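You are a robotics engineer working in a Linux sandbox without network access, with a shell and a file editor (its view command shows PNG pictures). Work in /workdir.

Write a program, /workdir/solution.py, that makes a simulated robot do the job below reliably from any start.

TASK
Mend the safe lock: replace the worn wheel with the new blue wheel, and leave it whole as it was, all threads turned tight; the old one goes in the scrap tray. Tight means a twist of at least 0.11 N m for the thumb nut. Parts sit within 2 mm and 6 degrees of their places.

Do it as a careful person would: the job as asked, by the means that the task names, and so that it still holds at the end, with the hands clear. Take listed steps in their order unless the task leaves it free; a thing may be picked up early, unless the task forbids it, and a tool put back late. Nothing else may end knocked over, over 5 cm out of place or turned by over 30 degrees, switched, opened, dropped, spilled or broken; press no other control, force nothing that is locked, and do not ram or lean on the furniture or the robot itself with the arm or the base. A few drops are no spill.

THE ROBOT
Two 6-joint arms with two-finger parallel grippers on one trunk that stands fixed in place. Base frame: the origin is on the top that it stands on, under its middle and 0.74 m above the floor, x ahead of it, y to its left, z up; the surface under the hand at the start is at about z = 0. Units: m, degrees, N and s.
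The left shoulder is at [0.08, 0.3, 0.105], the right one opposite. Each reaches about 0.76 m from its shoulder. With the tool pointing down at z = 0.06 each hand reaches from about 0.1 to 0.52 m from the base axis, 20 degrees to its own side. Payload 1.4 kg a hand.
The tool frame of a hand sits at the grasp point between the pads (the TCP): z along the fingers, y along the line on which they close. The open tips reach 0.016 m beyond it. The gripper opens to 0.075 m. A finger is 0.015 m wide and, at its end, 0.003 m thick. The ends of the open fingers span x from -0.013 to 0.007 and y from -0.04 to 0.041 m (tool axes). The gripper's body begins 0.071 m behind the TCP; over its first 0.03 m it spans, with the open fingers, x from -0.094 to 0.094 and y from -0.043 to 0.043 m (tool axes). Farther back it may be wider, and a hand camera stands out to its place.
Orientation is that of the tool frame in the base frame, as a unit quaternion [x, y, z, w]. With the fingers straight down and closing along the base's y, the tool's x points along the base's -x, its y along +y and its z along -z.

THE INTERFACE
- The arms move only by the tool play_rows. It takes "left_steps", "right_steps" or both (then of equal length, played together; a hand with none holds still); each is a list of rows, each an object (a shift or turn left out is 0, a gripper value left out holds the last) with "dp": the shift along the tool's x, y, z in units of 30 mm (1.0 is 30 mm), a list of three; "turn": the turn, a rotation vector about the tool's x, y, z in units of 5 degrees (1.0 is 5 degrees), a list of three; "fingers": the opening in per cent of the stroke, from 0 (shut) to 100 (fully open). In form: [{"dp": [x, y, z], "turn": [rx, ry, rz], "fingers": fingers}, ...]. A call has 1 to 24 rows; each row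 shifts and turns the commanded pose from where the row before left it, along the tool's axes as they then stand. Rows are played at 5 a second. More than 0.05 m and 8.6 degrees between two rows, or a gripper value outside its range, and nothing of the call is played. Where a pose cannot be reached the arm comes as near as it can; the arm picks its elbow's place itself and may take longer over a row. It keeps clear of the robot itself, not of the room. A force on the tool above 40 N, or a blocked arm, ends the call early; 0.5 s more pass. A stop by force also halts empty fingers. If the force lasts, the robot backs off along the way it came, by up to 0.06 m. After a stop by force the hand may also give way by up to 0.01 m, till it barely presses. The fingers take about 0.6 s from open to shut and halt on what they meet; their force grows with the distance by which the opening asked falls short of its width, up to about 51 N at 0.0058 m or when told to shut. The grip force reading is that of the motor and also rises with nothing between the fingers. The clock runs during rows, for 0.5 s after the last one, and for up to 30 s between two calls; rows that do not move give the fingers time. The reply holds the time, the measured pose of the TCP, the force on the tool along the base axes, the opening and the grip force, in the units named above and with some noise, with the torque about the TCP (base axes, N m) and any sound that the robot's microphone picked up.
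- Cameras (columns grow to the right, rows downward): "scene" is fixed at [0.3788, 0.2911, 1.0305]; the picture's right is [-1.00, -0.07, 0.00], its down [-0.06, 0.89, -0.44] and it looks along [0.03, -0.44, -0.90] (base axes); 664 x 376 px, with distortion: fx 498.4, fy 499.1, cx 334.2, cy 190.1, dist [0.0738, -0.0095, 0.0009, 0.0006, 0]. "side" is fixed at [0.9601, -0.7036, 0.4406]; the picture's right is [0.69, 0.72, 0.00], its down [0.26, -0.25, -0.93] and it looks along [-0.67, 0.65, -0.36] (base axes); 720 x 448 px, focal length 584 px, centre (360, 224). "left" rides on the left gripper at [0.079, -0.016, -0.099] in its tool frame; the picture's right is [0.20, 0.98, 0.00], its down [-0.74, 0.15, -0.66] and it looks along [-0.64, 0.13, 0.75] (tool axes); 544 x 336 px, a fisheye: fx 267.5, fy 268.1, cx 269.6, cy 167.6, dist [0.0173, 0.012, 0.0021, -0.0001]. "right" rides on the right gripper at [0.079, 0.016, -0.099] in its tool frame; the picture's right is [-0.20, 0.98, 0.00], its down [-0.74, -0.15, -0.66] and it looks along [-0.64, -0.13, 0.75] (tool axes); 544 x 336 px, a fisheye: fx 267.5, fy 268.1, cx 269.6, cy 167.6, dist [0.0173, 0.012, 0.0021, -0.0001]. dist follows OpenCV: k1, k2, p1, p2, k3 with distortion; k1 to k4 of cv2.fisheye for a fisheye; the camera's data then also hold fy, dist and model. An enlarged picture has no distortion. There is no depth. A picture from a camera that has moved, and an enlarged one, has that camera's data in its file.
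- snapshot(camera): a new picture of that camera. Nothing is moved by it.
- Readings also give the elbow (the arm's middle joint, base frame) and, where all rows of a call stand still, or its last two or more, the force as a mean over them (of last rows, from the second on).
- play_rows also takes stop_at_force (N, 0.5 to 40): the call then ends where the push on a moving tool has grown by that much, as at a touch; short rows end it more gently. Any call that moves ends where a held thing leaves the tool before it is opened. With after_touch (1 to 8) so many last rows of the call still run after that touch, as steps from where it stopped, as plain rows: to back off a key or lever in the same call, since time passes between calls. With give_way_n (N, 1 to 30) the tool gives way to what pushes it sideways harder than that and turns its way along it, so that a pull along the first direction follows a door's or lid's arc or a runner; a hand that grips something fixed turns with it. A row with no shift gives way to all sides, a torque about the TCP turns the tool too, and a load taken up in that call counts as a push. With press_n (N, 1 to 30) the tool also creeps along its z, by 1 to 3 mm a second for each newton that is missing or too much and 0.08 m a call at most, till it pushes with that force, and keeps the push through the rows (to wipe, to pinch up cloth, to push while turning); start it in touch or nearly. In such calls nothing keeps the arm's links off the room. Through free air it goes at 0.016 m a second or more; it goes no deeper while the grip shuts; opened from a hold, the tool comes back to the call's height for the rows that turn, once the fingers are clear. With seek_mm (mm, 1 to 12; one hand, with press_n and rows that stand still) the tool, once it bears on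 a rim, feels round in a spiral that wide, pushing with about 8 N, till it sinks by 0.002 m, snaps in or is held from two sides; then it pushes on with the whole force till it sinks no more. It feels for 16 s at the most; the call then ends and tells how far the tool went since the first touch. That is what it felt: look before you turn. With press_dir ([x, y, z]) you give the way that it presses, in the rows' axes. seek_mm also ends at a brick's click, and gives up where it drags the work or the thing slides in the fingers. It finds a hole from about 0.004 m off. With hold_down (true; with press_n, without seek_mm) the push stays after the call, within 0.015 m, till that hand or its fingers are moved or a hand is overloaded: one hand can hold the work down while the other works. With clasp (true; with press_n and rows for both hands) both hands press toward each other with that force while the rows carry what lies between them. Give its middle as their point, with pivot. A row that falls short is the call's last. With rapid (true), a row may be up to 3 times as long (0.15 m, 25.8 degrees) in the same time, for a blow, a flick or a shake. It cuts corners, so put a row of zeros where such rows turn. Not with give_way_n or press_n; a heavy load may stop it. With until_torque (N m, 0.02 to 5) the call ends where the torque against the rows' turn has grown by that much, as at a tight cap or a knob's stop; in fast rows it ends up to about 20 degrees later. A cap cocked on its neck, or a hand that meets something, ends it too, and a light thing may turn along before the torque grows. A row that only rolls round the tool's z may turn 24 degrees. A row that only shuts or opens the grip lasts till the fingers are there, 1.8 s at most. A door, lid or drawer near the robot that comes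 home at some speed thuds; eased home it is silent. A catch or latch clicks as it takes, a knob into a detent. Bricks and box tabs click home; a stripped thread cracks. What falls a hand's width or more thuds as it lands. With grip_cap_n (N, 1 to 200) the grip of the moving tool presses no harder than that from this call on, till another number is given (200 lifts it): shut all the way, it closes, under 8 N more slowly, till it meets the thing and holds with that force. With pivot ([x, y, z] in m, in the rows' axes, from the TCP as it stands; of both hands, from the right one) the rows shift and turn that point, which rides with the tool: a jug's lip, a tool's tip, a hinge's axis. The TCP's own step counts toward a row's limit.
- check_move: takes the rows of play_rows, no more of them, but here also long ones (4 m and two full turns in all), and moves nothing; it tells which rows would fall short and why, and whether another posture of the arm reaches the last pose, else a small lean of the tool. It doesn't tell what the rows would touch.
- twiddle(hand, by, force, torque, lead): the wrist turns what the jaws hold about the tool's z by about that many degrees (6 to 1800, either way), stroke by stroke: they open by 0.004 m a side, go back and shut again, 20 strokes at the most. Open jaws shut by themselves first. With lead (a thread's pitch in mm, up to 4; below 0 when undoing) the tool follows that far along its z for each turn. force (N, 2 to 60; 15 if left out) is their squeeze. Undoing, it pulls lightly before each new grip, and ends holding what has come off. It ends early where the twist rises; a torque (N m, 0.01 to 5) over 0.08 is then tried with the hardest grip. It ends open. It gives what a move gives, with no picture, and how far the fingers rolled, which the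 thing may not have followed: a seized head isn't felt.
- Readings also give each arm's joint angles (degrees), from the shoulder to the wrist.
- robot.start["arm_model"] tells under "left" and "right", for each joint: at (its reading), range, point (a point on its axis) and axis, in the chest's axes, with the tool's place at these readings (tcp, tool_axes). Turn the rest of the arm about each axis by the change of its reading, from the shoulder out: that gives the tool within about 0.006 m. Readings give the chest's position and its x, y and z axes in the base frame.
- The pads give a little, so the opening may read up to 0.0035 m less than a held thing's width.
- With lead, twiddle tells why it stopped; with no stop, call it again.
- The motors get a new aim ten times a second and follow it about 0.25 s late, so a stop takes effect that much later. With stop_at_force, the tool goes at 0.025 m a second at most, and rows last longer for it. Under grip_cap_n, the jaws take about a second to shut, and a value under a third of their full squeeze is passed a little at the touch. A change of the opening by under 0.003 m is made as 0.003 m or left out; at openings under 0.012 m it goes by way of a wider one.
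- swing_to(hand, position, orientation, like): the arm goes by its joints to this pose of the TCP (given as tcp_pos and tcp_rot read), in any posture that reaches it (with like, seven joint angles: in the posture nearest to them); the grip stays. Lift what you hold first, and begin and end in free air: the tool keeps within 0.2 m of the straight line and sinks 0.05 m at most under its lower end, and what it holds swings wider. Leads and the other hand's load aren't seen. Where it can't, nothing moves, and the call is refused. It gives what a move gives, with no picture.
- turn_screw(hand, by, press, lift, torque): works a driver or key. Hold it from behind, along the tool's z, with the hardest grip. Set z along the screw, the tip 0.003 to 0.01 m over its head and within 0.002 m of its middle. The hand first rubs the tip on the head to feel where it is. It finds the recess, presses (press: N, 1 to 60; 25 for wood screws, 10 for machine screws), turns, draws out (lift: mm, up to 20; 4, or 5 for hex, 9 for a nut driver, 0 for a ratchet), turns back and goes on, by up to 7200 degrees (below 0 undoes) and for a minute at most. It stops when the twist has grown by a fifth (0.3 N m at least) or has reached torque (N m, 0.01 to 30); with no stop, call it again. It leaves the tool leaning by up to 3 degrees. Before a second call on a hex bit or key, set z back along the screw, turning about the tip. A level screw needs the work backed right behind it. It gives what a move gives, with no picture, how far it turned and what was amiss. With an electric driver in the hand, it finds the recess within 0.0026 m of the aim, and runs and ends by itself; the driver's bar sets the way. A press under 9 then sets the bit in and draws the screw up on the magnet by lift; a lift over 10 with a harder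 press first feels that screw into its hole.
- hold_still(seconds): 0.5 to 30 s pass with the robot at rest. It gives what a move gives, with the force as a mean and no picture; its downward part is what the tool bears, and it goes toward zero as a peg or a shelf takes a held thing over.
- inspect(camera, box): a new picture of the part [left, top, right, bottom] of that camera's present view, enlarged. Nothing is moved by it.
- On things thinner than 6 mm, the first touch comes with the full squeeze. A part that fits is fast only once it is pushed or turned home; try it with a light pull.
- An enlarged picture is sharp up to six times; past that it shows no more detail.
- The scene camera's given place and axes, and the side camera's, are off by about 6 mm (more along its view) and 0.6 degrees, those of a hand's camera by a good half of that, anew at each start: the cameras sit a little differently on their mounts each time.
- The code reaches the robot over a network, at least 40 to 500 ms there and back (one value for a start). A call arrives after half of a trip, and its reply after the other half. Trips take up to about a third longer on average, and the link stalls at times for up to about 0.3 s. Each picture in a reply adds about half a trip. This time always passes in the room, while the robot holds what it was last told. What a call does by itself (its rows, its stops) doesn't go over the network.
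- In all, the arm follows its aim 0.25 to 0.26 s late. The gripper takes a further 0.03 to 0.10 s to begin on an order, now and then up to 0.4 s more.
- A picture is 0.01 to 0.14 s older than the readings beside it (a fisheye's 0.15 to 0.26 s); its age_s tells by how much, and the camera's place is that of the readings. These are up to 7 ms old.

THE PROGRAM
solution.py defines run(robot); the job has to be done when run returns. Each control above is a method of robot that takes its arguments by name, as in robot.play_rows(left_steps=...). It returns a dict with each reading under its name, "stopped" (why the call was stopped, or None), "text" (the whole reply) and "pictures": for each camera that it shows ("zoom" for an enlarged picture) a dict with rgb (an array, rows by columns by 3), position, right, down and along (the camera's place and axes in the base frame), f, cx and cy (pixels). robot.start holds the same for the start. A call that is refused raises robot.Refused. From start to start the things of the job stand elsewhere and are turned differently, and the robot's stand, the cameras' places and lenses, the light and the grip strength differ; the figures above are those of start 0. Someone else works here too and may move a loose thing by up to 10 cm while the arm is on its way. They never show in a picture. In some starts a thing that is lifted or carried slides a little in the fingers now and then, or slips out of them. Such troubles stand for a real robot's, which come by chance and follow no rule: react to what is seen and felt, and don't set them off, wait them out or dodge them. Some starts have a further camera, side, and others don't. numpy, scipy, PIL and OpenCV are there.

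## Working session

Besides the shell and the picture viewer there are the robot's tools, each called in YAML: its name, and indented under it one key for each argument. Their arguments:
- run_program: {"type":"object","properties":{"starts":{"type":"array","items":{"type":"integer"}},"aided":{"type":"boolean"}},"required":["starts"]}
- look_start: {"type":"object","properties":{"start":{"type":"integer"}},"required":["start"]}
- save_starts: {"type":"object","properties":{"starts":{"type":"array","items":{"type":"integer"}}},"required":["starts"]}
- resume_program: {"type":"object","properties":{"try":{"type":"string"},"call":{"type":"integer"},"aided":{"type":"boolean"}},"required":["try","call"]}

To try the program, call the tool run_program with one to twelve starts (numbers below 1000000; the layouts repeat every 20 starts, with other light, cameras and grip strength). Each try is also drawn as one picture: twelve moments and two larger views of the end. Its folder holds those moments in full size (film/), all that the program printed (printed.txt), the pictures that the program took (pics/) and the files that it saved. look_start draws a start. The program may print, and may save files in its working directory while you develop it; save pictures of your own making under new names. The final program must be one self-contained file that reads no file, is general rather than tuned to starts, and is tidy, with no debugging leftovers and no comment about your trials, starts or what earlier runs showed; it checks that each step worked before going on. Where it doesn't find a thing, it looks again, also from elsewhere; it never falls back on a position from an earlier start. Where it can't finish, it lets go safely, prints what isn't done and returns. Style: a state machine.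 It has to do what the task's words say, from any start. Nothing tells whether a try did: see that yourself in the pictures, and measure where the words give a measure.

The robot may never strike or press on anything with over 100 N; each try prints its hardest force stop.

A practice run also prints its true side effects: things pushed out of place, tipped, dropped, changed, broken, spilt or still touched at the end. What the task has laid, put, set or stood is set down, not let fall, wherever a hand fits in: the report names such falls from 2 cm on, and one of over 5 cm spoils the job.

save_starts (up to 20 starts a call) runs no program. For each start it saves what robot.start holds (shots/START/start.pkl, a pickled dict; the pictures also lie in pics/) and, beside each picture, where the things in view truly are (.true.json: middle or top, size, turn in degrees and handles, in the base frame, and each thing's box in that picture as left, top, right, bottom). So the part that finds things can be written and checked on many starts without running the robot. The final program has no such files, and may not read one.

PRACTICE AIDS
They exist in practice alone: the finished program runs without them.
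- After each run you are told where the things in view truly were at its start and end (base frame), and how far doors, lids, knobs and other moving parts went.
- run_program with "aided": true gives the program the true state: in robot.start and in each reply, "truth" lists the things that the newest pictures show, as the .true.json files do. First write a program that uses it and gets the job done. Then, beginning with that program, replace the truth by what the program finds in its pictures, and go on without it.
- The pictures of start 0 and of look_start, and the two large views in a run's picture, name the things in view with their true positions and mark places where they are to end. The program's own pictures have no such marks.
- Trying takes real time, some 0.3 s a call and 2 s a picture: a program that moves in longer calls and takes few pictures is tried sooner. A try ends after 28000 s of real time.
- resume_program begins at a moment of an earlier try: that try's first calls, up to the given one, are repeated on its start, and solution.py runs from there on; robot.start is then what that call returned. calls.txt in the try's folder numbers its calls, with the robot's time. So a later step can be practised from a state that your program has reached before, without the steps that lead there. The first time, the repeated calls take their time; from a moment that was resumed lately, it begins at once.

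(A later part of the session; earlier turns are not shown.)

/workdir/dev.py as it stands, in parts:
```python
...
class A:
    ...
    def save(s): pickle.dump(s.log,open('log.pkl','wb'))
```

run_program:
  starts: [300,301,302,303,304,306,315,316,309,312]

```text
start 300: the program ran to its end; ended at 1542 s after 995 calls; force stops 0; side effects: none; picture: runs/064_start300/film.png
truly, at the start (base frame, m): blue wheel middle [0.15, -0.1, 0.016], turned 0.0 degrees; lock hood middle [0.37, -0.05, 0.03], turned 0.0 degrees; thumb nut middle [0.328, -0.05, 0.058], turned 0.0 degrees; thumb nut middle [0.412, -0.05, 0.058], turned 0.0 degrees; scrap top [0.67, -0.08, 0.004], turned 0.0 degrees; leaflet middle [0.374, 0.134, 0.133], turned -8.0 degrees; scrap tray middle [0.67, -0.08, 0.015], turned 0.0 degrees
truly, at the end (base frame, m): blue wheel middle [0.37, -0.05, 0.025], turned 0.0 degrees; lock hood middle [0.371, -0.05, 0.03], turned 0.0 degrees; thumb nut middle [0.328, -0.05, 0.058], turned 47.0 degrees; thumb nut middle [0.412, -0.05, 0.058], turned 49.0 degrees; worn wheel middle [0.658, -0.085, 0.008], turned 19.0 degrees; scrap top [0.67, -0.08, 0.004], turned 0.0 degrees; leaflet middle [0.374, 0.134, 0.133], turned -8.0 degrees; scrap tray middle [0.67, -0.08, 0.015], turned 0.0 degrees
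outer thumb nut: laid aside
bolt-side thumb nut: laid aside
hood: laid aside
drive cam: laid aside
red wheel: laid aside
spacer: laid aside
worn wheel: put in the scrap tray
blue wheel: fitted
spacer: fitted
red wheel: fitted
drive cam: fitted
hood: fitted
outer thumb nut: turned with 0.19 N m in the mean, 0.35 at the most
outer thumb nut: fitted
bolt-side thumb nut: turned with 0.18 N m in the mean, 0.28 at the most
bolt-side thumb nut: fitted
outer thumb nut: turned with 0.15 N m in the mean, 0.29 at the most
outer thumb nut: tightened again with both nuts on
bolt-side thumb nut: turned with 0.19 N m in the mean, 0.35 at the most
bolt-side thumb nut: tightened again with both nuts on
The lock is mended.

start 301: the program ran to its end; ended at 1939 s after 1111 calls; force stops 0; side effects: none; picture: runs/064_start301/film.png
truly, at the start (base frame, m): blue wheel middle [0.25, 0.3, 0.016], turned -90.0 degrees; lock hood middle [0.3, 0.08, 0.03], turned -90.0 degrees; thumb nut middle [0.3, 0.122, 0.058], turned -90.0 degrees; thumb nut middle [0.3, 0.038, 0.058], turned -90.0 degrees; scrap top [0.27, -0.22, 0.004], turned -90.0 degrees; scrap tray middle [0.27, -0.22, 0.015], turned -90.0 degrees; leaflet middle [0.554, -0.043, 0.133], turned -80.0 degrees; relocker box middle [0.66, -0.42, 0.035], turned -90.0 degrees; dial ring box middle [0.66, 0.56, 0.055], turned -89.0 degrees
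truly, at the end (base frame, m): blue wheel middle [0.3, 0.08, 0.025], turned -90.0 degrees; lock hood middle [0.3, 0.08, 0.03], turned -90.0 degrees; thumb nut middle [0.3, 0.122, 0.058], turned -32.0 degrees; thumb nut middle [0.195, 0.063, 0.007], turned -139.0 degrees; worn wheel middle [0.263, -0.201, 0.008], turned -67.0 degrees; scrap top [0.27, -0.22, 0.004], turned -90.0 degrees; scrap tray middle [0.27, -0.22, 0.015], turned -90.0 degrees; leaflet middle [0.554, -0.043, 0.133], turned -80.0 degrees; relocker box middle [0.66, -0.42, 0.035], turned -90.0 degrees
outer thumb nut: laid aside
bolt-side thumb nut: laid aside
hood: laid aside
drive cam: laid aside
Trouble: the arm ended 24 mm from its aim: stopped in row 5 (left hand): the held thing left the tool; the commanded pose is now the measured one.
Trouble: the red wheel lay elsewhere than expected.
red wheel: laid aside
spacer: laid aside
worn wheel: put in the scrap tray
blue wheel: fitted
Trouble: the spacer lay elsewhere than expected.
spacer: fitted
red wheel: fitted
drive cam: fitted
hood: fitted
outer thumb nut: turned with 0.21 N m in the mean, 0.30 at the most
outer thumb nut: fitted
Trouble: the arm ended 2 mm from its aim: stopped in row 5 (left hand): the held thing left the tool; the commanded pose is now the measured one.
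Trouble: the fingers missed the bolt-side thumb nut.
Trouble: the fingers missed the bolt-side thumb nut.
Trouble: the fingers missed the bolt-side thumb nut.
Trouble: the fingers missed the bolt-side thumb nut.
Trouble: the fingers missed the bolt-side thumb nut.
Trouble: the fingers missed the bolt-side thumb nut.
Trouble: the fingers missed the bolt-side thumb nut.
Trouble: the fingers missed the bolt-side thumb nut.
Trouble: the fingers missed the bolt-side thumb nut.
Trouble: the fingers missed the bolt-side thumb nut.
Trouble: the fingers missed the bolt-side thumb nut.
Trouble: the fingers missed the bolt-side thumb nut.
Trouble: the fingers missed the bolt-side thumb nut.
Trouble: the fingers missed the bolt-side thumb nut.
Trouble: the fingers missed the bolt-side thumb nut.
Trouble: the fingers missed the bolt-side thumb nut.
Trouble: the fingers missed the bolt-side thumb nut.
Trouble: the fingers missed the bolt-side thumb nut.
Trouble: the fingers missed the bolt-side thumb nut.
Trouble: the fingers missed the bolt-side thumb nut.
Not done: the bolt-side thumb nut is not fitted.
Not done: the outer thumb nut is not tightened again with both nuts on.
Not done: the bolt-side thumb nut is not tightened again with both nuts on.

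start 302: the program ran to its end; ended at 1578 s after 940 calls; force stops 0; side effects: none; picture: runs/064_start302/film.png
truly, at the start (base frame, m): blue wheel middle [0.25, 0.301, 0.016], turned -95.0 degrees; lock hood middle [0.3, 0.08, 0.03], turned -90.0 degrees; thumb nut middle [0.3, 0.122, 0.058], turned -90.0 degrees; thumb nut middle [0.3, 0.038, 0.058], turned -90.0 degrees; scrap top [0.27, -0.22, 0.004], turned -90.0 degrees; scrap tray middle [0.27, -0.22, 0.015], turned -90.0 degrees; leaflet middle [0.515, 0.112, 0.133], turned -70.0 degrees; relocker box middle [0.66, -0.42, 0.035], turned -90.0 degrees; dial ring box middle [0.66, 0.56, 0.055], turned -89.0 degrees
truly, at the end (base frame, m): blue wheel middle [0.3, 0.08, 0.025], turned -89.0 degrees; lock hood middle [0.3, 0.08, 0.03], turned -90.0 degrees; thumb nut middle [0.3, 0.122, 0.058], turned -36.0 degrees; thumb nut middle [0.3, 0.038, 0.058], turned -38.0 degrees; worn wheel middle [0.261, -0.203, 0.008], turned -67.0 degrees; scrap top [0.27, -0.22, 0.004], turned -90.0 degrees; scrap tray middle [0.27, -0.22, 0.015], turned -90.0 degrees; relocker box middle [0.66, -0.42, 0.035], turned -90.0 degrees; leaflet middle [0.515, 0.112, 0.133], turned -70.0 degrees
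outer thumb nut: laid aside
bolt-side thumb nut: laid aside
hood: laid aside
drive cam: laid aside
red wheel: laid aside
spacer: laid aside
worn wheel: put in the scrap tray
blue wheel: fitted
spacer: fitted
red wheel: fitted
drive cam: fitted
hood: fitted
outer thumb nut: turned with 0.20 N m in the mean, 0.32 at the most
outer thumb nut: fitted
bolt-side thumb nut: turned with 0.20 N m in the mean, 0.28 at the most
bolt-side thumb nut: fitted
outer thumb nut: turned with 0.21 N m in the mean, 0.43 at the most
outer thumb nut: tightened again with both nuts on
bolt-side thumb nut: turned with 0.21 N m in the mean, 0.36 at the most
bolt-side thumb nut: tightened again with both nuts on
The lock is mended.

start 303: the program ran to its end; ended at 1374 s after 930 calls; force stops 0; side effects: none; picture: runs/064_start303/film.png
truly, at the start (base frame, m): blue wheel middle [0.25, 0.3, 0.016], turned -90.0 degrees; lock hood middle [0.3, 0.08, 0.03], turned -90.0 degrees; thumb nut middle [0.3, 0.122, 0.058], turned -90.0 degrees; thumb nut middle [0.3, 0.038, 0.058], turned -90.0 degrees; scrap top [0.27, -0.22, 0.004], turned -90.0 degrees; scrap tray middle [0.27, -0.22, 0.015], turned -90.0 degrees; leaflet middle [0.581, 0.097, 0.133], turned -89.0 degrees; relocker box middle [0.66, -0.42, 0.035], turned -90.0 degrees; dial ring box middle [0.66, 0.56, 0.055], turned -89.0 degrees
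truly, at the end (base frame, m): blue wheel middle [0.3, 0.08, 0.025], turned -89.0 degrees; lock hood middle [0.3, 0.081, 0.03], turned -90.0 degrees; thumb nut middle [0.3, 0.122, 0.058], turned -33.0 degrees; thumb nut middle [0.3, 0.038, 0.058], turned -36.0 degrees; worn wheel middle [0.263, -0.203, 0.008], turned -69.0 degrees; scrap top [0.27, -0.22, 0.004], turned -90.0 degrees; scrap tray middle [0.27, -0.22, 0.015], turned -90.0 degrees; leaflet middle [0.581, 0.097, 0.133], turned -89.0 degrees; relocker box middle [0.66, -0.42, 0.035], turned -90.0 degrees
outer thumb nut: laid aside
bolt-side thumb nut: laid aside
hood: laid aside
drive cam: laid aside
red wheel: laid aside
spacer: laid aside
worn wheel: put in the scrap tray
blue wheel: fitted
spacer: fitted
red wheel: fitted
drive cam: fitted
hood: fitted
outer thumb nut: turned with 0.15 N m in the mean, 0.25 at the most
outer thumb nut: fitted
bolt-side thumb nut: turned with 0.18 N m in the mean, 0.27 at the most
bolt-side thumb nut: fitted
outer thumb nut: turned with 0.16 N m in the mean, 0.27 at the most
outer thumb nut: tightened again with both nuts on
bolt-side thumb nut: turned with 0.16 N m in the mean, 0.24 at the most
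bolt-side thumb nut: tightened again with both nuts on
The lock is mended.

start 304: the program ran to its end; ended at 1514 s after 940 calls; force stops 0; side effects: none; picture: runs/064_start304/film.png
truly, at the start (base frame, m): blue wheel middle [0.25, 0.3, 0.016], turned -90.0 degrees; lock hood middle [0.3, 0.08, 0.03], turned -90.0 degrees; thumb nut middle [0.3, 0.122, 0.058], turned -90.0 degrees; thumb nut middle [0.3, 0.038, 0.058], turned -90.0 degrees; scrap top [0.27, -0.22, 0.004], turned -90.0 degrees; leaflet middle [0.504, 0.157, 0.133], turned -85.0 degrees; scrap tray middle [0.27, -0.22, 0.015], turned -90.0 degrees; relocker box middle [0.66, -0.42, 0.035], turned -90.0 degrees; dial ring box middle [0.66, 0.56, 0.055], turned -89.0 degrees
truly, at the end (base frame, m): blue wheel middle [0.3, 0.08, 0.025], turned -90.0 degrees; lock hood middle [0.3, 0.08, 0.03], turned -90.0 degrees; thumb nut middle [0.3, 0.122, 0.058], turned -41.0 degrees; thumb nut middle [0.3, 0.038, 0.058], turned -45.0 degrees; worn wheel middle [0.265, -0.201, 0.008], turned -69.0 degrees; scrap top [0.27, -0.22, 0.004], turned -90.0 degrees; leaflet middle [0.504, 0.157, 0.133], turned -85.0 degrees; scrap tray middle [0.27, -0.22, 0.015], turned -90.0 degrees; relocker box middle [0.66, -0.42, 0.035], turned -90.0 degrees
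outer thumb nut: laid aside
bolt-side thumb nut: laid aside
hood: laid aside
drive cam: laid aside
red wheel: laid aside
spacer: laid aside
worn wheel: put in the scrap tray
blue wheel: fitted
spacer: fitted
red wheel: fitted
drive cam: fitted
hood: fitted
outer thumb nut: turned with 0.14 N m in the mean, 0.28 at the most
outer thumb nut: fitted
bolt-side thumb nut: turned with 0.16 N m in the mean, 0.27 at the most
bolt-side thumb nut: fitted
outer thumb nut: turned with 0.15 N m in the mean, 0.26 at the most
outer thumb nut: tightened again with both nuts on
bolt-side thumb nut: turned with 0.14 N m in the mean, 0.27 at the most
bolt-side thumb nut: tightened again with both nuts on
The lock is mended.

start 306: the program ran to its end; ended at 1658 s after 1136 calls; force stops 0; side effects: none; picture: runs/064_start306/film.png
truly, at the start (base frame, m): blue wheel middle [0.1, -0.05, 0.016], turned 0.0 degrees; lock hood middle [0.32, 0.0, 0.03], turned 0.0 degrees; thumb nut middle [0.278, 0.0, 0.058], turned 0.0 degrees; thumb nut middle [0.362, 0.0, 0.058], turned 0.0 degrees; scrap top [0.62, -0.03, 0.004], turned 0.0 degrees; leaflet middle [0.433, 0.202, 0.133], turned 14.0 degrees; scrap tray middle [0.62, -0.03, 0.015], turned 0.0 degrees
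truly, at the end (base frame, m): blue wheel middle [0.32, 0.0, 0.025], turned 0.0 degrees; lock hood middle [0.32, 0.0, 0.03], turned 0.0 degrees; thumb nut middle [0.278, 0.0, 0.058], turned -170.0 degrees; thumb nut middle [0.362, 0.0, 0.058], turned 55.0 degrees; worn wheel middle [0.604, -0.042, 0.008], turned 27.0 degrees; scrap top [0.62, -0.03, 0.004], turned 0.0 degrees; leaflet middle [0.433, 0.202, 0.133], turned 14.0 degrees
Trouble: the arm ended 3 mm from its aim: stopped in row 4 (right hand): the held thing left the tool; the commanded pose is now the measured one.
Trouble: the thumb nut on its head lay elsewhere than expected.
Trouble: the arm ended 99 mm from its aim: stopped in row 8 (right hand): the held thing left the tool; the commanded pose is now the measured one.
Trouble: the thumb nut on its head lay elsewhere than expected.
Trouble: the thumb nut on its rim lay elsewhere than expected.
Trouble: the outer thumb nut lay elsewhere than expected.
outer thumb nut: laid aside
bolt-side thumb nut: laid aside
hood: laid aside
drive cam: laid aside
red wheel: laid aside
spacer: laid aside
worn wheel: put in the scrap tray
blue wheel: fitted
spacer: fitted
red wheel: fitted
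drive cam: fitted
hood: fitted
Trouble: the arm ended 23 mm from its aim: stopped in row 9 (right hand): the held thing left the tool; the commanded pose is now the measured one.
outer thumb nut: turned with 0.20 N m in the mean, 0.30 at the most
outer thumb nut: fitted
bolt-side thumb nut: turned with 0.17 N m in the mean, 0.27 at the most
bolt-side thumb nut: fitted
outer thumb nut: turned with 0.23 N m in the mean, 0.38 at the most
outer thumb nut: tightened again with both nuts on
bolt-side thumb nut: turned with 0.18 N m in the mean, 0.30 at the most
bolt-side thumb nut: tightened again with both nuts on
The lock is mended.

start 315: the program ran to its end; ended at 1730 s after 1202 calls; force stops 0; side effects: none; picture: runs/064_start315/film.png
truly, at the start (base frame, m): blue wheel middle [0.53, 0.389, 0.016], turned -135.0 degrees; lock hood middle [0.41, 0.198, 0.03], turned -135.0 degrees; thumb nut middle [0.44, 0.228, 0.058], turned -135.0 degrees; thumb nut middle [0.38, 0.168, 0.058], turned -135.0 degrees; scrap top [0.177, 0.007, 0.004], turned -135.0 degrees; relocker box middle [0.311, -0.41, 0.035], turned -135.0 degrees; leaflet middle [0.626, 0.041, 0.133], turned -155.0 degrees; scrap tray middle [0.177, 0.007, 0.015], turned -135.0 degrees
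truly, at the end (base frame, m): blue wheel middle [0.41, 0.198, 0.025], turned -138.0 degrees; lock hood middle [0.41, 0.199, 0.03], turned -135.0 degrees; thumb nut middle [0.44, 0.228, 0.058], turned -93.0 degrees; thumb nut middle [0.38, 0.168, 0.058], turned -90.0 degrees; worn wheel middle [0.167, 0.031, 0.008], turned 112.0 degrees; scrap top [0.177, 0.007, 0.004], turned -135.0 degrees; relocker box middle [0.311, -0.41, 0.035], turned -135.0 degrees; scrap tray middle [0.177, 0.007, 0.015], turned -135.0 degrees; leaflet middle [0.626, 0.041, 0.133], turned -155.0 degrees
Trouble: the arm ended 4 mm from its aim: stopped in row 1 (left hand): the held thing left the tool; the commanded pose is now the measured one.
Trouble: the outer thumb nut lay elsewhere than expected.
outer thumb nut: laid aside
bolt-side thumb nut: laid aside
hood: laid aside
Trouble: the fingers missed the drive cam.
Trouble: the drive cam is turned otherwise than thought.
drive cam: laid aside
Trouble: the red wheel is turned otherwise than thought.
red wheel: laid aside
Trouble: the spacer is not where it was laid.
spacer: laid aside
worn wheel: put in the scrap tray
blue wheel: fitted
Trouble: the spacer is not seen in its place.
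Trouble: the spacer lay elsewhere than expected.
spacer: fitted
red wheel: fitted
drive cam: fitted
hood: fitted
outer thumb nut: turned with 0.21 N m in the mean, 0.35 at the most
outer thumb nut: fitted
bolt-side thumb nut: turned with 0.20 N m in the mean, 0.30 at the most
bolt-side thumb nut: fitted
outer thumb nut: turned with 0.21 N m in the mean, 0.39 at the most
outer thumb nut: tightened again with both nuts on
bolt-side thumb nut: turned with 0.21 N m in the mean, 0.32 at the most
bolt-side thumb nut: tightened again with both nuts on
The lock is mended.

start 316: the program ran to its end; ended at 1815 s after 1113 calls; force stops 0; side effects: none; picture: runs/064_start316/film.png
truly, at the start (base frame, m): blue wheel middle [0.53, 0.389, 0.016], turned -135.0 degrees; lock hood middle [0.41, 0.198, 0.03], turned -135.0 degrees; thumb nut middle [0.44, 0.228, 0.058], turned -135.0 degrees; thumb nut middle [0.38, 0.168, 0.058], turned -135.0 degrees; scrap top [0.177, 0.007, 0.004], turned -135.0 degrees; relocker box middle [0.311, -0.41, 0.035], turned -135.0 degrees; leaflet middle [0.593, 0.109, 0.133], turned -143.0 degrees; scrap tray middle [0.177, 0.007, 0.015], turned -135.0 degrees
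truly, at the end (base frame, m): blue wheel middle [0.41, 0.198, 0.025], turned -135.0 degrees; lock hood middle [0.411, 0.199, 0.03], turned -135.0 degrees; thumb nut middle [0.44, 0.228, 0.058], turned -87.0 degrees; thumb nut middle [0.38, 0.168, 0.058], turned -82.0 degrees; worn wheel middle [0.166, 0.023, 0.008], turned 114.0 degrees; scrap top [0.177, 0.007, 0.004], turned -135.0 degrees; relocker box middle [0.311, -0.41, 0.035], turned -135.0 degrees; scrap tray middle [0.177, 0.007, 0.015], turned -135.0 degrees; leaflet middle [0.593, 0.109, 0.133], turned -143.0 degrees
outer thumb nut: laid aside
bolt-side thumb nut: laid aside
hood: laid aside
drive cam: laid aside
red wheel: laid aside
Trouble: the spacer is not where it was laid.
spacer: laid aside
worn wheel: put in the scrap tray
Trouble: the fingers missed the blue wheel.
Trouble: the fingers missed the blue wheel.
Trouble: the blue wheel lay elsewhere than expected.
Trouble: the blue wheel has to be taken anew.
blue wheel: fitted
spacer: fitted
red wheel: fitted
drive cam: fitted
hood: fitted
outer thumb nut: turned with 0.15 N m in the mean, 0.28 at the most
outer thumb nut: fitted
bolt-side thumb nut: turned with 0.14 N m in the mean, 0.29 at the most
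bolt-side thumb nut: fitted
outer thumb nut: turned with 0.13 N m in the mean, 0.28 at the most
outer thumb nut: tightened again with both nuts on
bolt-side thumb nut: turned with 0.15 N m in the mean, 0.28 at the most
bolt-side thumb nut: tightened again with both nuts on
The lock is mended.

start 309: the program ran to its end; ended at 1448 s after 976 calls; force stops 0; side effects: none; picture: runs/064_start309/film.png
truly, at the start (base frame, m): blue wheel middle [0.25, 0.3, 0.016], turned -90.0 degrees; lock hood middle [0.3, 0.08, 0.03], turned -90.0 degrees; thumb nut middle [0.3, 0.122, 0.058], turned -90.0 degrees; thumb nut middle [0.3, 0.038, 0.058], turned -90.0 degrees; scrap top [0.27, -0.22, 0.004], turned -90.0 degrees; scrap tray middle [0.27, -0.22, 0.015], turned -90.0 degrees; relocker box middle [0.66, -0.42, 0.035], turned -90.0 degrees; leaflet middle [0.626, 0.044, 0.133], turned -93.0 degrees; dial ring box middle [0.66, 0.56, 0.055], turned -89.0 degrees
truly, at the end (base frame, m): blue wheel middle [0.3, 0.08, 0.025], turned -90.0 degrees; lock hood middle [0.3, 0.081, 0.03], turned -90.0 degrees; thumb nut middle [0.3, 0.122, 0.058], turned -44.0 degrees; thumb nut middle [0.3, 0.038, 0.058], turned -35.0 degrees; worn wheel middle [0.261, -0.199, 0.008], turned -68.0 degrees; scrap top [0.27, -0.22, 0.004], turned -90.0 degrees; scrap tray middle [0.27, -0.22, 0.015], turned -90.0 degrees; relocker box middle [0.66, -0.42, 0.035], turned -90.0 degrees; leaflet middle [0.626, 0.044, 0.133], turned -93.0 degrees
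outer thumb nut: laid aside
bolt-side thumb nut: laid aside
hood: laid aside
drive cam: laid aside
red wheel: laid aside
spacer: laid aside
worn wheel: put in the scrap tray
blue wheel: fitted
spacer: fitted
red wheel: fitted
drive cam: fitted
hood: fitted
outer thumb nut: turned with 0.17 N m in the mean, 0.28 at the most
outer thumb nut: fitted
bolt-side thumb nut: turned with 0.18 N m in the mean, 0.26 at the most
bolt-side thumb nut: fitted
outer thumb nut: turned with 0.16 N m in the mean, 0.24 at the most
outer thumb nut: tightened again with both nuts on
bolt-side thumb nut: turned with 0.14 N m in the mean, 0.22 at the most
bolt-side thumb nut: tightened again with both nuts on
The lock is mended.

start 312: the program ran to its end; ended at 1506 s after 968 calls; force stops 0; side effects: none; picture: runs/064_start312/film.png
truly, at the start (base frame, m): blue wheel middle [0.25, 0.3, 0.016], turned -90.0 degrees; lock hood middle [0.3, 0.08, 0.03], turned -90.0 degrees; thumb nut middle [0.3, 0.122, 0.058], turned -90.0 degrees; thumb nut middle [0.3, 0.038, 0.058], turned -90.0 degrees; scrap top [0.27, -0.22, 0.004], turned -90.0 degrees; scrap tray middle [0.27, -0.22, 0.015], turned -90.0 degrees; leaflet middle [0.573, 0.1, 0.133], turned -71.0 degrees; relocker box middle [0.66, -0.42, 0.035], turned -90.0 degrees; dial ring box middle [0.66, 0.56, 0.055], turned -89.0 degrees
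truly, at the end (base frame, m): blue wheel middle [0.3, 0.08, 0.025], turned -90.0 degrees; lock hood middle [0.3, 0.08, 0.03], turned -90.0 degrees; thumb nut middle [0.3, 0.122, 0.058], turned -40.0 degrees; thumb nut middle [0.3, 0.038, 0.058], turned -47.0 degrees; worn wheel middle [0.262, -0.202, 0.008], turned -68.0 degrees; scrap top [0.27, -0.22, 0.004], turned -90.0 degrees; scrap tray middle [0.27, -0.22, 0.015], turned -90.0 degrees; relocker box middle [0.66, -0.42, 0.035], turned -90.0 degrees; leaflet middle [0.573, 0.1, 0.133], turned -71.0 degrees
outer thumb nut: laid aside
bolt-side thumb nut: laid aside
hood: laid aside
drive cam: laid aside
red wheel: laid aside
spacer: laid aside
worn wheel: put in the scrap tray
Trouble: the blue wheel sits 0.3 mm and 4.0 degrees off.
blue wheel: fitted
spacer: fitted
red wheel: fitted
drive cam: fitted
hood: fitted
outer thumb nut: turned with 0.21 N m in the mean, 0.30 at the most
outer thumb nut: fitted
bolt-side thumb nut: turned with 0.21 N m in the mean, 0.32 at the most
bolt-side thumb nut: fitted
outer thumb nut: turned with 0.21 N m in the mean, 0.29 at the most
outer thumb nut: tightened again with both nuts on
bolt-side thumb nut: turned with 0.21 N m in the mean, 0.33 at the most
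bolt-side thumb nut: tightened again with both nuts on
The lock is mended.
```

```bash
cd /workdir; ls runs/064_start301; head -c 600 runs/064_start301/calls.txt; wc -l runs/064_start301/calls.txt; ls runs/064_start301/pics | tail -30 | tr '\n' ' '; cat runs/064_start301/printed.txt | tail -30 | head -8
```

```text
calls.txt
film
film.png
pics
printed.txt
solution.py
1 0.2 s inspect
2 0.8 s inspect
3 2.4 s inspect
4 3.0 s inspect
5 3.6 s inspect
6 6.5 s swing_to
7 9.2 s play_rows
8 9.6 s inspect
9 10.2 s inspect
10 10.9 s inspect
11 11.4 s inspect
12 13.5 s play_rows
13 14.8 s hold_still
14 15.2 s inspect
15 19.1 s play_rows
16 21.2 s play_rows
17 21.5 s inspect
18 25.0 s play_rows
19 27.1 s play_rows
20 27.6 s inspect
21 30.1 s play_rows
22 32.3 s play_rows
23 32.6 s inspect
24 34.6 s play_rows
25 36.8 s play_rows
26 37.1 s inspect
27 39.5 s play_rows
28 41.6 s play_rows
29 43.7 s play_rows
30 45.8 s play_rows
31 46.9 s swing_to
32 49.4 s play_rows
33 50.1111 runs/064_start301/calls.txt
766_zoom.json 766_zoom.png 857_zoom.json 857_zoom.png 875_zoom.json 875_zoom.png 877_zoom.json 877_zoom.png 882_zoom.json 882_zoom.png 885_zoom.json 885_zoom.png 893_zoom.json 893_zoom.png 902_zoom.json 902_zoom.png 903_zoom.json 903_zoom.png 920_zoom.json 920_zoom.png 934_zoom.json 934_zoom.png 947_zoom.json 947_zoom.png 960_zoom.json 960_zoom.png 974_zoom.json 974_zoom.png 988_zoom.json 988_zoom.png spacer: fitted
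red wheel: fitted
drive cam: fitted
hood: fitted
outer thumb nut: turned with 0.21 N m in the mean, 0.30 at the most
outer thumb nut: fitted
Trouble: the arm ended 2 mm from its aim: stopped in row 5 (left hand): the held thing left the tool; the commanded pose is now the measured one.
Trouble: the fingers missed the bolt-side thumb nut.
```

View /workdir/runs/064_start301/film.png

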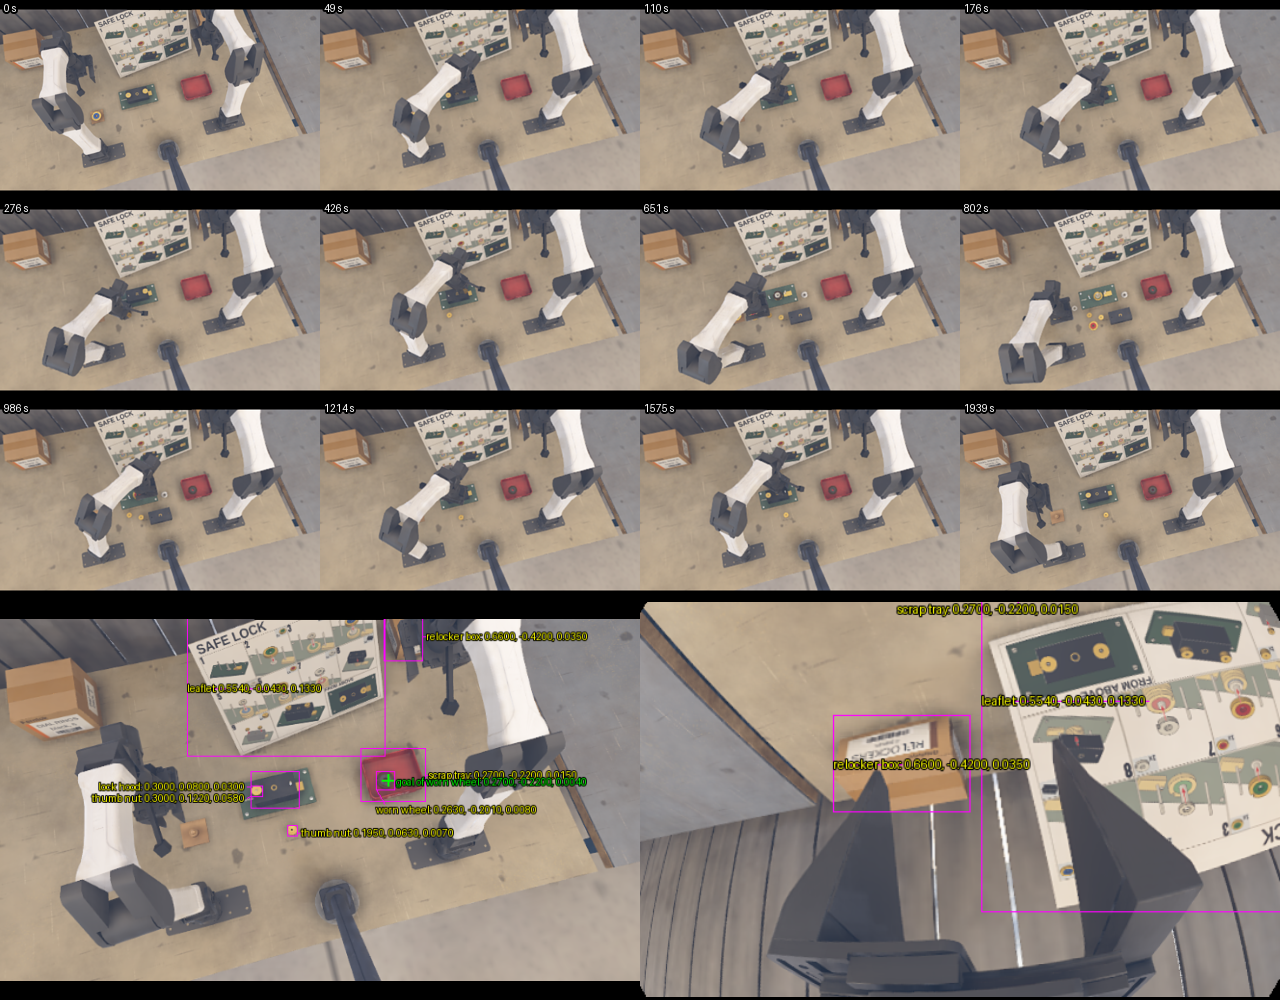

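```bash
cd /workdir; sed -n 855,922p runs/064_start301/calls.txt | cut -c1-60 | paste - - - | column -t | cut -c1-150; rm -f v/m.png; python3 - <<'EOF'
from PIL import Image,ImageDraw
ns=[875,877,882,885,893,902,903,920]
W,H=400,260
m=Image.new('RGB',(W*4,H*2))
for i,n in enumerate(ns):
    im=Image.open(f'/workdir/runs/064_start301/pics/{n}_zoom.png').convert('RGB'); im.thumbnail((W,H)); ImageDraw.Draw(im).text((3,3),str(n),fill=(255,255,0)); m.paste(im,(i%4*W,i//4*H))
m.save('/workdir/v/m.png')
EOF
```

```text
bash: column: command not found
```

View /workdir/v/m.png

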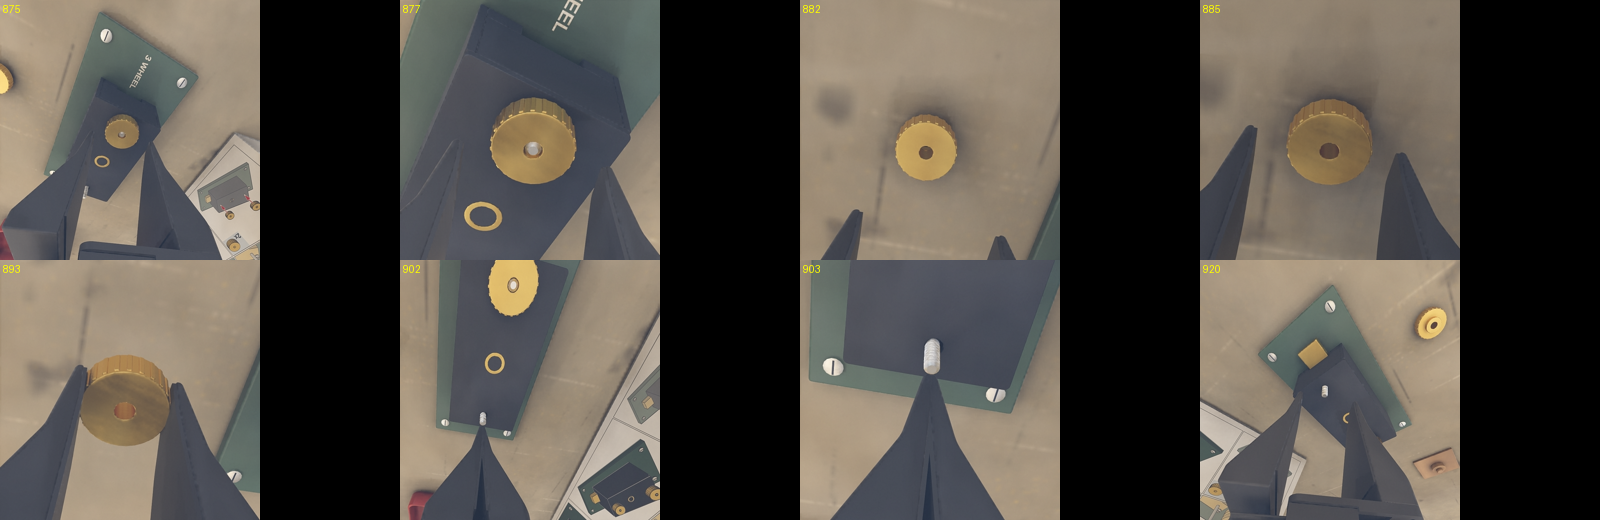

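```bash
cd /workdir; sed -n 892,904p runs/064_start301/calls.txt | tr '\n' ';'; echo; ls runs/064_start306/pics | grep png | sort -n | tail -32 | tr '\n' ' '; cat > mont.py <<'EOF'
import sys,os,glob
from PIL import Image,ImageDraw
run=sys.argv[1]; ns=sys.argv[2:]
W=H=300; C=min(5,len(ns))
m=Image.new('RGB',(W*C,H*((len(ns)+C-1)//C)))
for i,n in enumerate(ns):
    im=Image.open(glob.glob(f'/workdir/runs/{run}/pics/{int(n):03d}_*.png')[0]).convert('RGB'); im.thumbnail((W,H)); ImageDraw.Draw(im).text((3,3),str(n),fill=(255,255,0)); m.paste(im,(i%C*W,i//C*H))
m.save('/workdir/v/m.png')
EOF
```

```text
892 1557.1 s play_rows;893 1559.1 s play_rows;894 1559.5 s inspect;895 1562.6 s play_rows;896 1564.4 s play_rows;897 1566.5 s play_rows;898 1568.6 s play_rows;899 1572.4 s play_rows;900 1573.4 s play_rows;901 1574.7 s play_rows;902 1575.8 s play_rows;903 1577.6 s play_rows;904 1578.7 s swing_to;
806_zoom.png 811_zoom.png 814_zoom.png 822_zoom.png 829_zoom.png 830_zoom.png 850_zoom.png 944_zoom.png 963_zoom.png 964_zoom.png 969_zoom.png 972_zoom.png 978_zoom.png 985_zoom.png 986_zoom.png 998_zoom.png 1000_zoom.png 1008_zoom.png 1010_zoom.png 1017_zoom.png 1019_zoom.png 1024_zoom.png 1026_zoom.png 1041_zoom.png 1146_zoom.png 1147_zoom.png 1153_zoom.png 1171_zoom.png 1172_zoom.png 1178_zoom.png 1198_zoom.png 1199_zoom.png 
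```

```bash
cd /workdir; rm -f v/m.png; python3 mont.py 064_start306 806 811 814 822 829 830 850 944 963 964 1026 1147 1172 1198 1199
```

```text
(no output)
```

View /workdir/v/m.png

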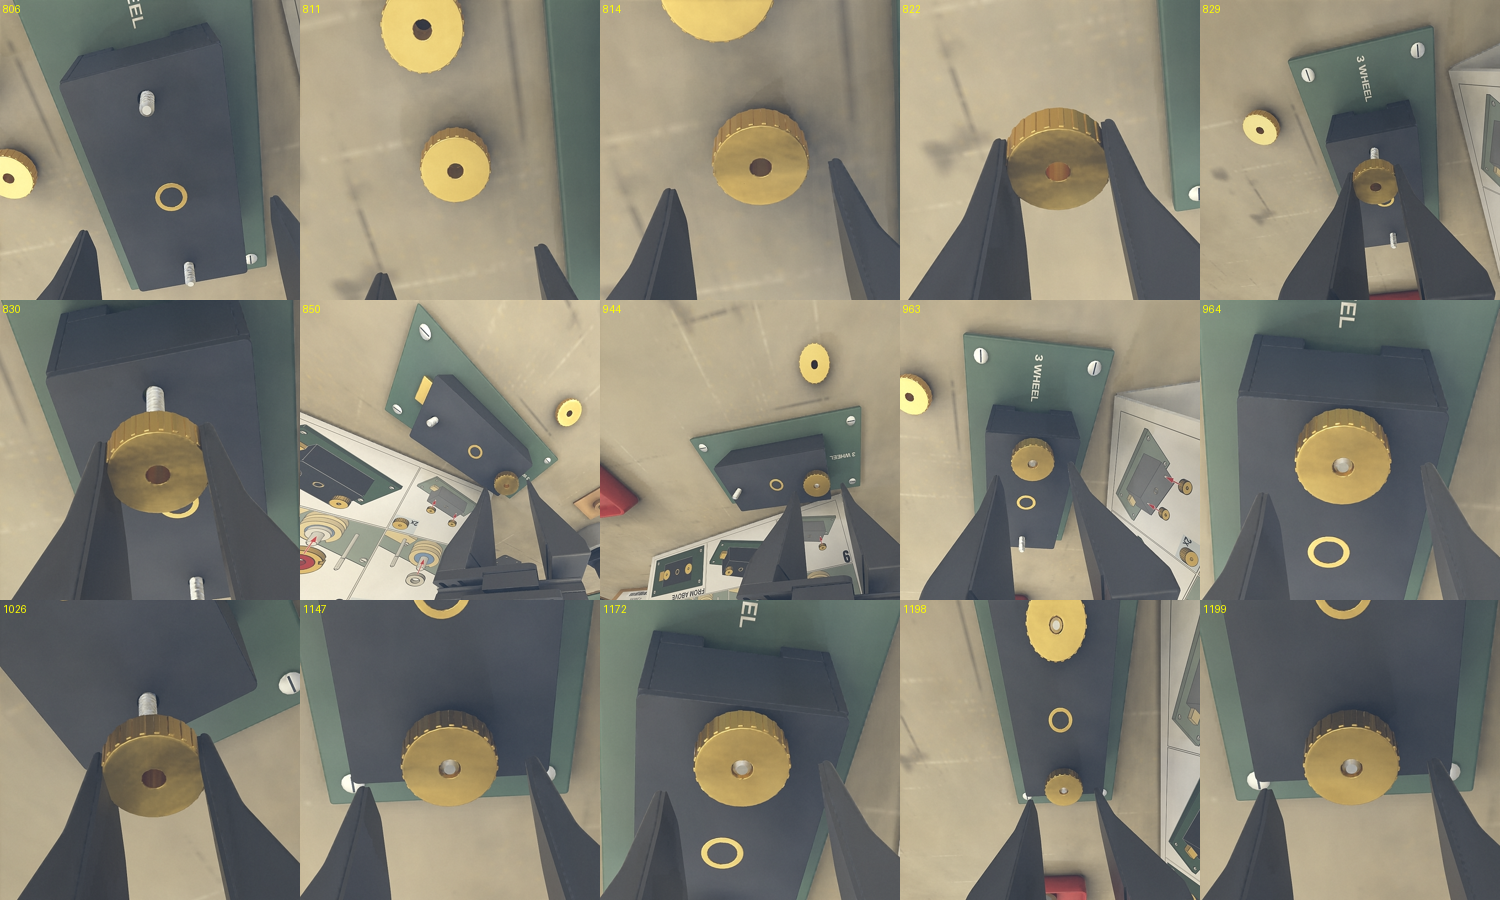

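```bash
cd /workdir; cat runs/064_start306/pics/830_zoom.json | head -c 700; echo; grep -n inspect runs/064_start306/calls.txt | tail -32 | cut -d: -f2 | tr '\n' ';'; echo; cat inner.py | head -40
```

```text
{"position": [0.1953, 0.0138, 0.1974], "right": [0.1945, 0.9792, 0.0587], "down": [0.7473, -0.1865, 0.6378], "along": [0.6354, -0.0802, -0.768], "f": 1027.3, "cx": 266.0, "cy": 360.7, "age_s": 0.21}
748 1038.8 s inspect;753 1043.6 s inspect;756 1048.5 s inspect;764 1061.5 s inspect;771 1068.3 s inspect;772 1068.5 s inspect;791 1099.8 s inspect;882 1271.1 s inspect;901 1295.7 s inspect;902 1296.0 s inspect;907 1301.8 s inspect;910 1306.5 s inspect;916 1316.5 s inspect;923 1324.0 s inspect;924 1324.3 s inspect;935 1341.3 s inspect;937 1343.1 s inspect;945 1354.7 s inspect;947 1356.4 s inspect;954 1366.2 s inspect;956 1367.8 s inspect;961 1374.0 s inspect;963 1375.7 s inspect;978 1399.1 s inspect;1080 1585.7 s inspect;1081 1585.9 s inspect;1087 1595.3 s inspect;1105 1617.7 s inspect;1106 1618.0 s inspect;1112 1626.5 s inspect;1131 1650.9 s inspect;1132 1651.2 s inspect;
"""true poses of the inner parts in the last picture that shows them"""
import dbg,sys,glob,pickle
from dbg import *
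for d in sorted(sum((glob.glob(f'runs/{p}*') for p in sys.argv[1:]),[])):
    last={}; L=None
    for c in sorted(int(f.split('/')[-1][:-4]) for f in glob.glob(d+'/vw/*.pkl')):
        for t in pickle.load(open(f'{d}/vw/{c}.pkl','rb'))['truth']:
            if 'centre' not in t: continue
            if L is None and t['name']=='lock hood': L=np.array(t['centre']),t['yaw']
            k=t['name']
            if k=='wheel spacer': k+='U' if abs(t['centre'][2]-.019)>.001 else 'L'
            last[k]=t
    print(d[5:],*[f"{k[:3]+k[12:]}:{np.hypot(*(np.array(t['centre'])-L[0])[:2])*1e3:.0f}/{t['centre'][2]*1e3:.0f}/{wrapped(t['yaw']-L[1],360):.0f}" for k,t in sorted(last.items()) if k[:3] in('gre','whe','blu','red','dri','loc')])
```

```bash
cd /workdir; sed -n 771,800p runs/064_start306/calls.txt | tr '\n' ';'; echo; sed -n 872,884p runs/064_start306/calls.txt | tr '\n' ';'; echo; grep -l "held thing left" runs/0[45]*/log.txt | wc -l; for f in $(grep -l "held thing left" runs/0[345]*/log.txt); do awk -v f=$f '/^\[/{s=$1} /held thing left/{if(s ~ /run_down|tighten|start_thread|loosen/) print f, s, substr($0,1,80)}' $f; done | head -20
```

```text
771 1068.3 s inspect;772 1068.5 s inspect;773 1070.4 s play_rows;774 1071.2 s play_rows;775 1073.0 s play_rows;776 1074.9 s play_rows;777 1076.7 s play_rows;778 1078.3 s play_rows;779 1079.3 s play_rows;780 1081.9 s play_rows;781 1082.7 s play_rows;782 1083.7 s play_rows;783 1085.5 s play_rows;784 1086.4 s play_rows;785 1087.3 s swing_to;786 1092.7 s play_rows;787 1095.2 s play_rows;788 1096.0 s play_rows;789 1097.8 s play_rows;790 1099.7 s play_rows;791 1099.8 s inspect;792 1101.8 s play_rows;793 1103.5 s play_rows;794 1105.3 s play_rows;795 1107.2 s play_rows;796 1110.4 s play_rows;797 1111.2 s play_rows;798 1112.2 s play_rows;799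 1115.0 s play_rows;800 1116.8 s play_rows;
872 1257.4 s play_rows;873 1260.7 s play_rows;874 1261.7 s play_rows;875 1263.1 s play_rows;876 1263.9 s swing_to;877 1264.8 s play_rows;878 1265.6 s swing_to;879 1268.4 s play_rows;880 1269.2 s play_rows;881 1271.0 s play_rows;882 1271.1 s inspect;883 1273.1 s play_rows;884 1274.7 s play_rows;
45
runs/035_start60/log.txt [run_down 0.05 0.03 0.08 0.04 0.01 0.05 0.04 0.06 0.08 0.05 -0.01 0.05 TROUBLE: the arm wa
runs/035_start60/log.txt [run_down 0.07 0.12 TROUBLE: the arm was stopped: stopped in row 13 (right hand): the held
runs/035_start60/log.txt [run_down TROUBLE: the arm was stopped: stopped in row 8 (right hand): the held thing left
runs/035_start60/log.txt [run_down TROUBLE: the arm was stopped: stopped in row 10 (right hand): the held thing lef
runs/035_start60/log.txt [run_down 0.14 0.13 0.10 0.13 0.10 0.08 TROUBLE: the arm was stopped: stopped in row 13 (r
runs/035_start60/log.txt [run_down 0.17 0.03 TROUBLE: the arm was stopped: stopped in row 10 (right hand): the held
runs/035_start60/log.txt [run_down 0.07 TROUBLE: the arm was stopped: stopped in row 13 (right hand): the held thin
runs/035_start60/log.txt [run_down TROUBLE: the arm was stopped: stopped in row 12 (right hand): the held thing lef
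runs/035_start60/log.txt [run_down TROUBLE: the arm was stopped: stopped in row 11 (right hand): the held thing lef
runs/035_start60/log.txt [run_down TROUBLE: the arm was stopped: stopped in row 11 (right hand): the held thing lef
runs/035_start60/log.txt [run_down TROUBLE: the arm was stopped: stopped in row 13 (right hand): the held thing lef
runs/040_start55/log.txt [run_down 0.06 0.04 0.02 0.02 0.01 0.00 0.03 0.04 0.08 0.05 0.02 0.07 TROUBLE: the arm end
runs/040_start86/log.txt [run_down 0.05 0.06 0.05 0.03 0.08 0.08 0.08 0.03 0.01 0.03 0.10 0.04 TROUBLE: the arm end
runs/040_start86/log.txt [run_down -0.03 0.05 0.04 0.03 0.03 0.05 0.06 0.04 0.05 0.00 0.06 0.07 TROUBLE: the arm en
runs/044_start104/log.txt [run_down 0.07 0.04 0.04 0.05 0.06 0.04 0.03 0.05 0.02 -0.06 0.02 0.04 TROUBLE: the arm en
runs/044_start115/log.txt [run_down 0.02 0.08 0.05 0.04 0.05 0.06 0.03 0.05 0.04 0.05 0.05 0.08 TROUBLE: the arm end
runs/044_start120/log.txt [tighten 0.19,0.24,0.33,0.27,0.06,0.18,TROUBLE: the arm ended 19 mm from its aim: stopped
runs/044_start60/log.txt [run_down 0.04 0.03 0.04 0.03 0.06 0.08 0.05 0.07 0.03 0.01 0.02 0.01 TROUBLE: the arm end
runs/048_start208/log.txt [run_down 0.04 0.05 0.01 0.07 0.00 0.08 0.03 0.07 0.05 0.05 0.04 0.01 TROUBLE: the arm end
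runs/048_start215/log.txt [run_down 0.04 0.03 -0.01 0.01 0.07 0.02 0.05 0.06 0.09 0.03 0.06 0.01 TROUBLE: the arm en
```

```bash
cd /workdir; for d in runs/055_* runs/059_* runs/053_* runs/050_*; do echo -n "${d:5} tips=$(grep -c '^\[tip' $d/log.txt) nutdrops=$(grep -c 'TROUBLE: the .*nut.* lay else' $d/log.txt) "; grep YAW $d/log.txt | tail -1 | sed 's/.*YAW//'; done
```

```text
055_start242 tips=1 nutdrops=3  [-45.0, -166.0]
055_start245 tips=0 nutdrops=1 055_start247 tips=1 nutdrops=3 055_start248 tips=0 nutdrops=1 055_start249 tips=0 nutdrops=0  [-31.0, -38.0]
055_start256 tips=0 nutdrops=0  [-76.0, -82.0]
055_start266 tips=2 nutdrops=5  [134.0, 51.0]
055_start280 tips=2 nutdrops=3  [23.0, 55.0]
059_start246 tips=2 nutdrops=2  [86.0, 89.0]
059_start260 tips=0 nutdrops=1 059_start261 tips=1 nutdrops=5  [-166.0, -39.0]
059_start262 tips=0 nutdrops=1  [-4.0, -33.0]
059_start263 tips=5 nutdrops=7 059_start264 tips=4 nutdrops=10  [-35.0, 45.0]
059_start267 tips=0 nutdrops=1  [-34.0, -38.0]
059_start268 tips=0 nutdrops=0  [-51.0, -49.0]
059_start269 tips=1 nutdrops=3  [-120.0, 0.0]
059_start270 tips=0 nutdrops=1 059_start275 tips=1 nutdrops=3 059_start276 tips=2 nutdrops=6  [148.0, -86.0]
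053_start221 tips=0 nutdrops=1  [-39.0, -37.0]
053_start227 tips=0 nutdrops=0  [-43.0, -41.0]
053_start241 tips=0 nutdrops=0  [-45.0, -50.0]
053_start243 tips=0 nutdrops=0  [-41.0, -44.0]
053_start244 tips=0 nutdrops=1  [-21.0]
053_start246 tips=0 nutdrops=1  [47.0, 58.0]
053_start255 tips=0 nutdrops=0  [-84.0, -82.0]
053_start260 tips=0 nutdrops=0  [51.0, 54.0]
050_start221 tips=0 nutdrops=1  [-37.0, 137.0]
050_start223 tips=0 nutdrops=0  [-42.0, -41.0]
050_start226 tips=0 nutdrops=0  [49.0, 48.0]
050_start227 tips=0 nutdrops=0  [-42.0, -41.0]
050_start229 tips=0 nutdrops=0  [-44.0, -44.0]
050_start232 tips=0 nutdrops=0  [-1.0, -1.0]
050_start235 tips=0 nutdrops=0  [-78.0, -44.0]
050_start240 tips=0 nutdrops=0  [49.0, 49.0]
```

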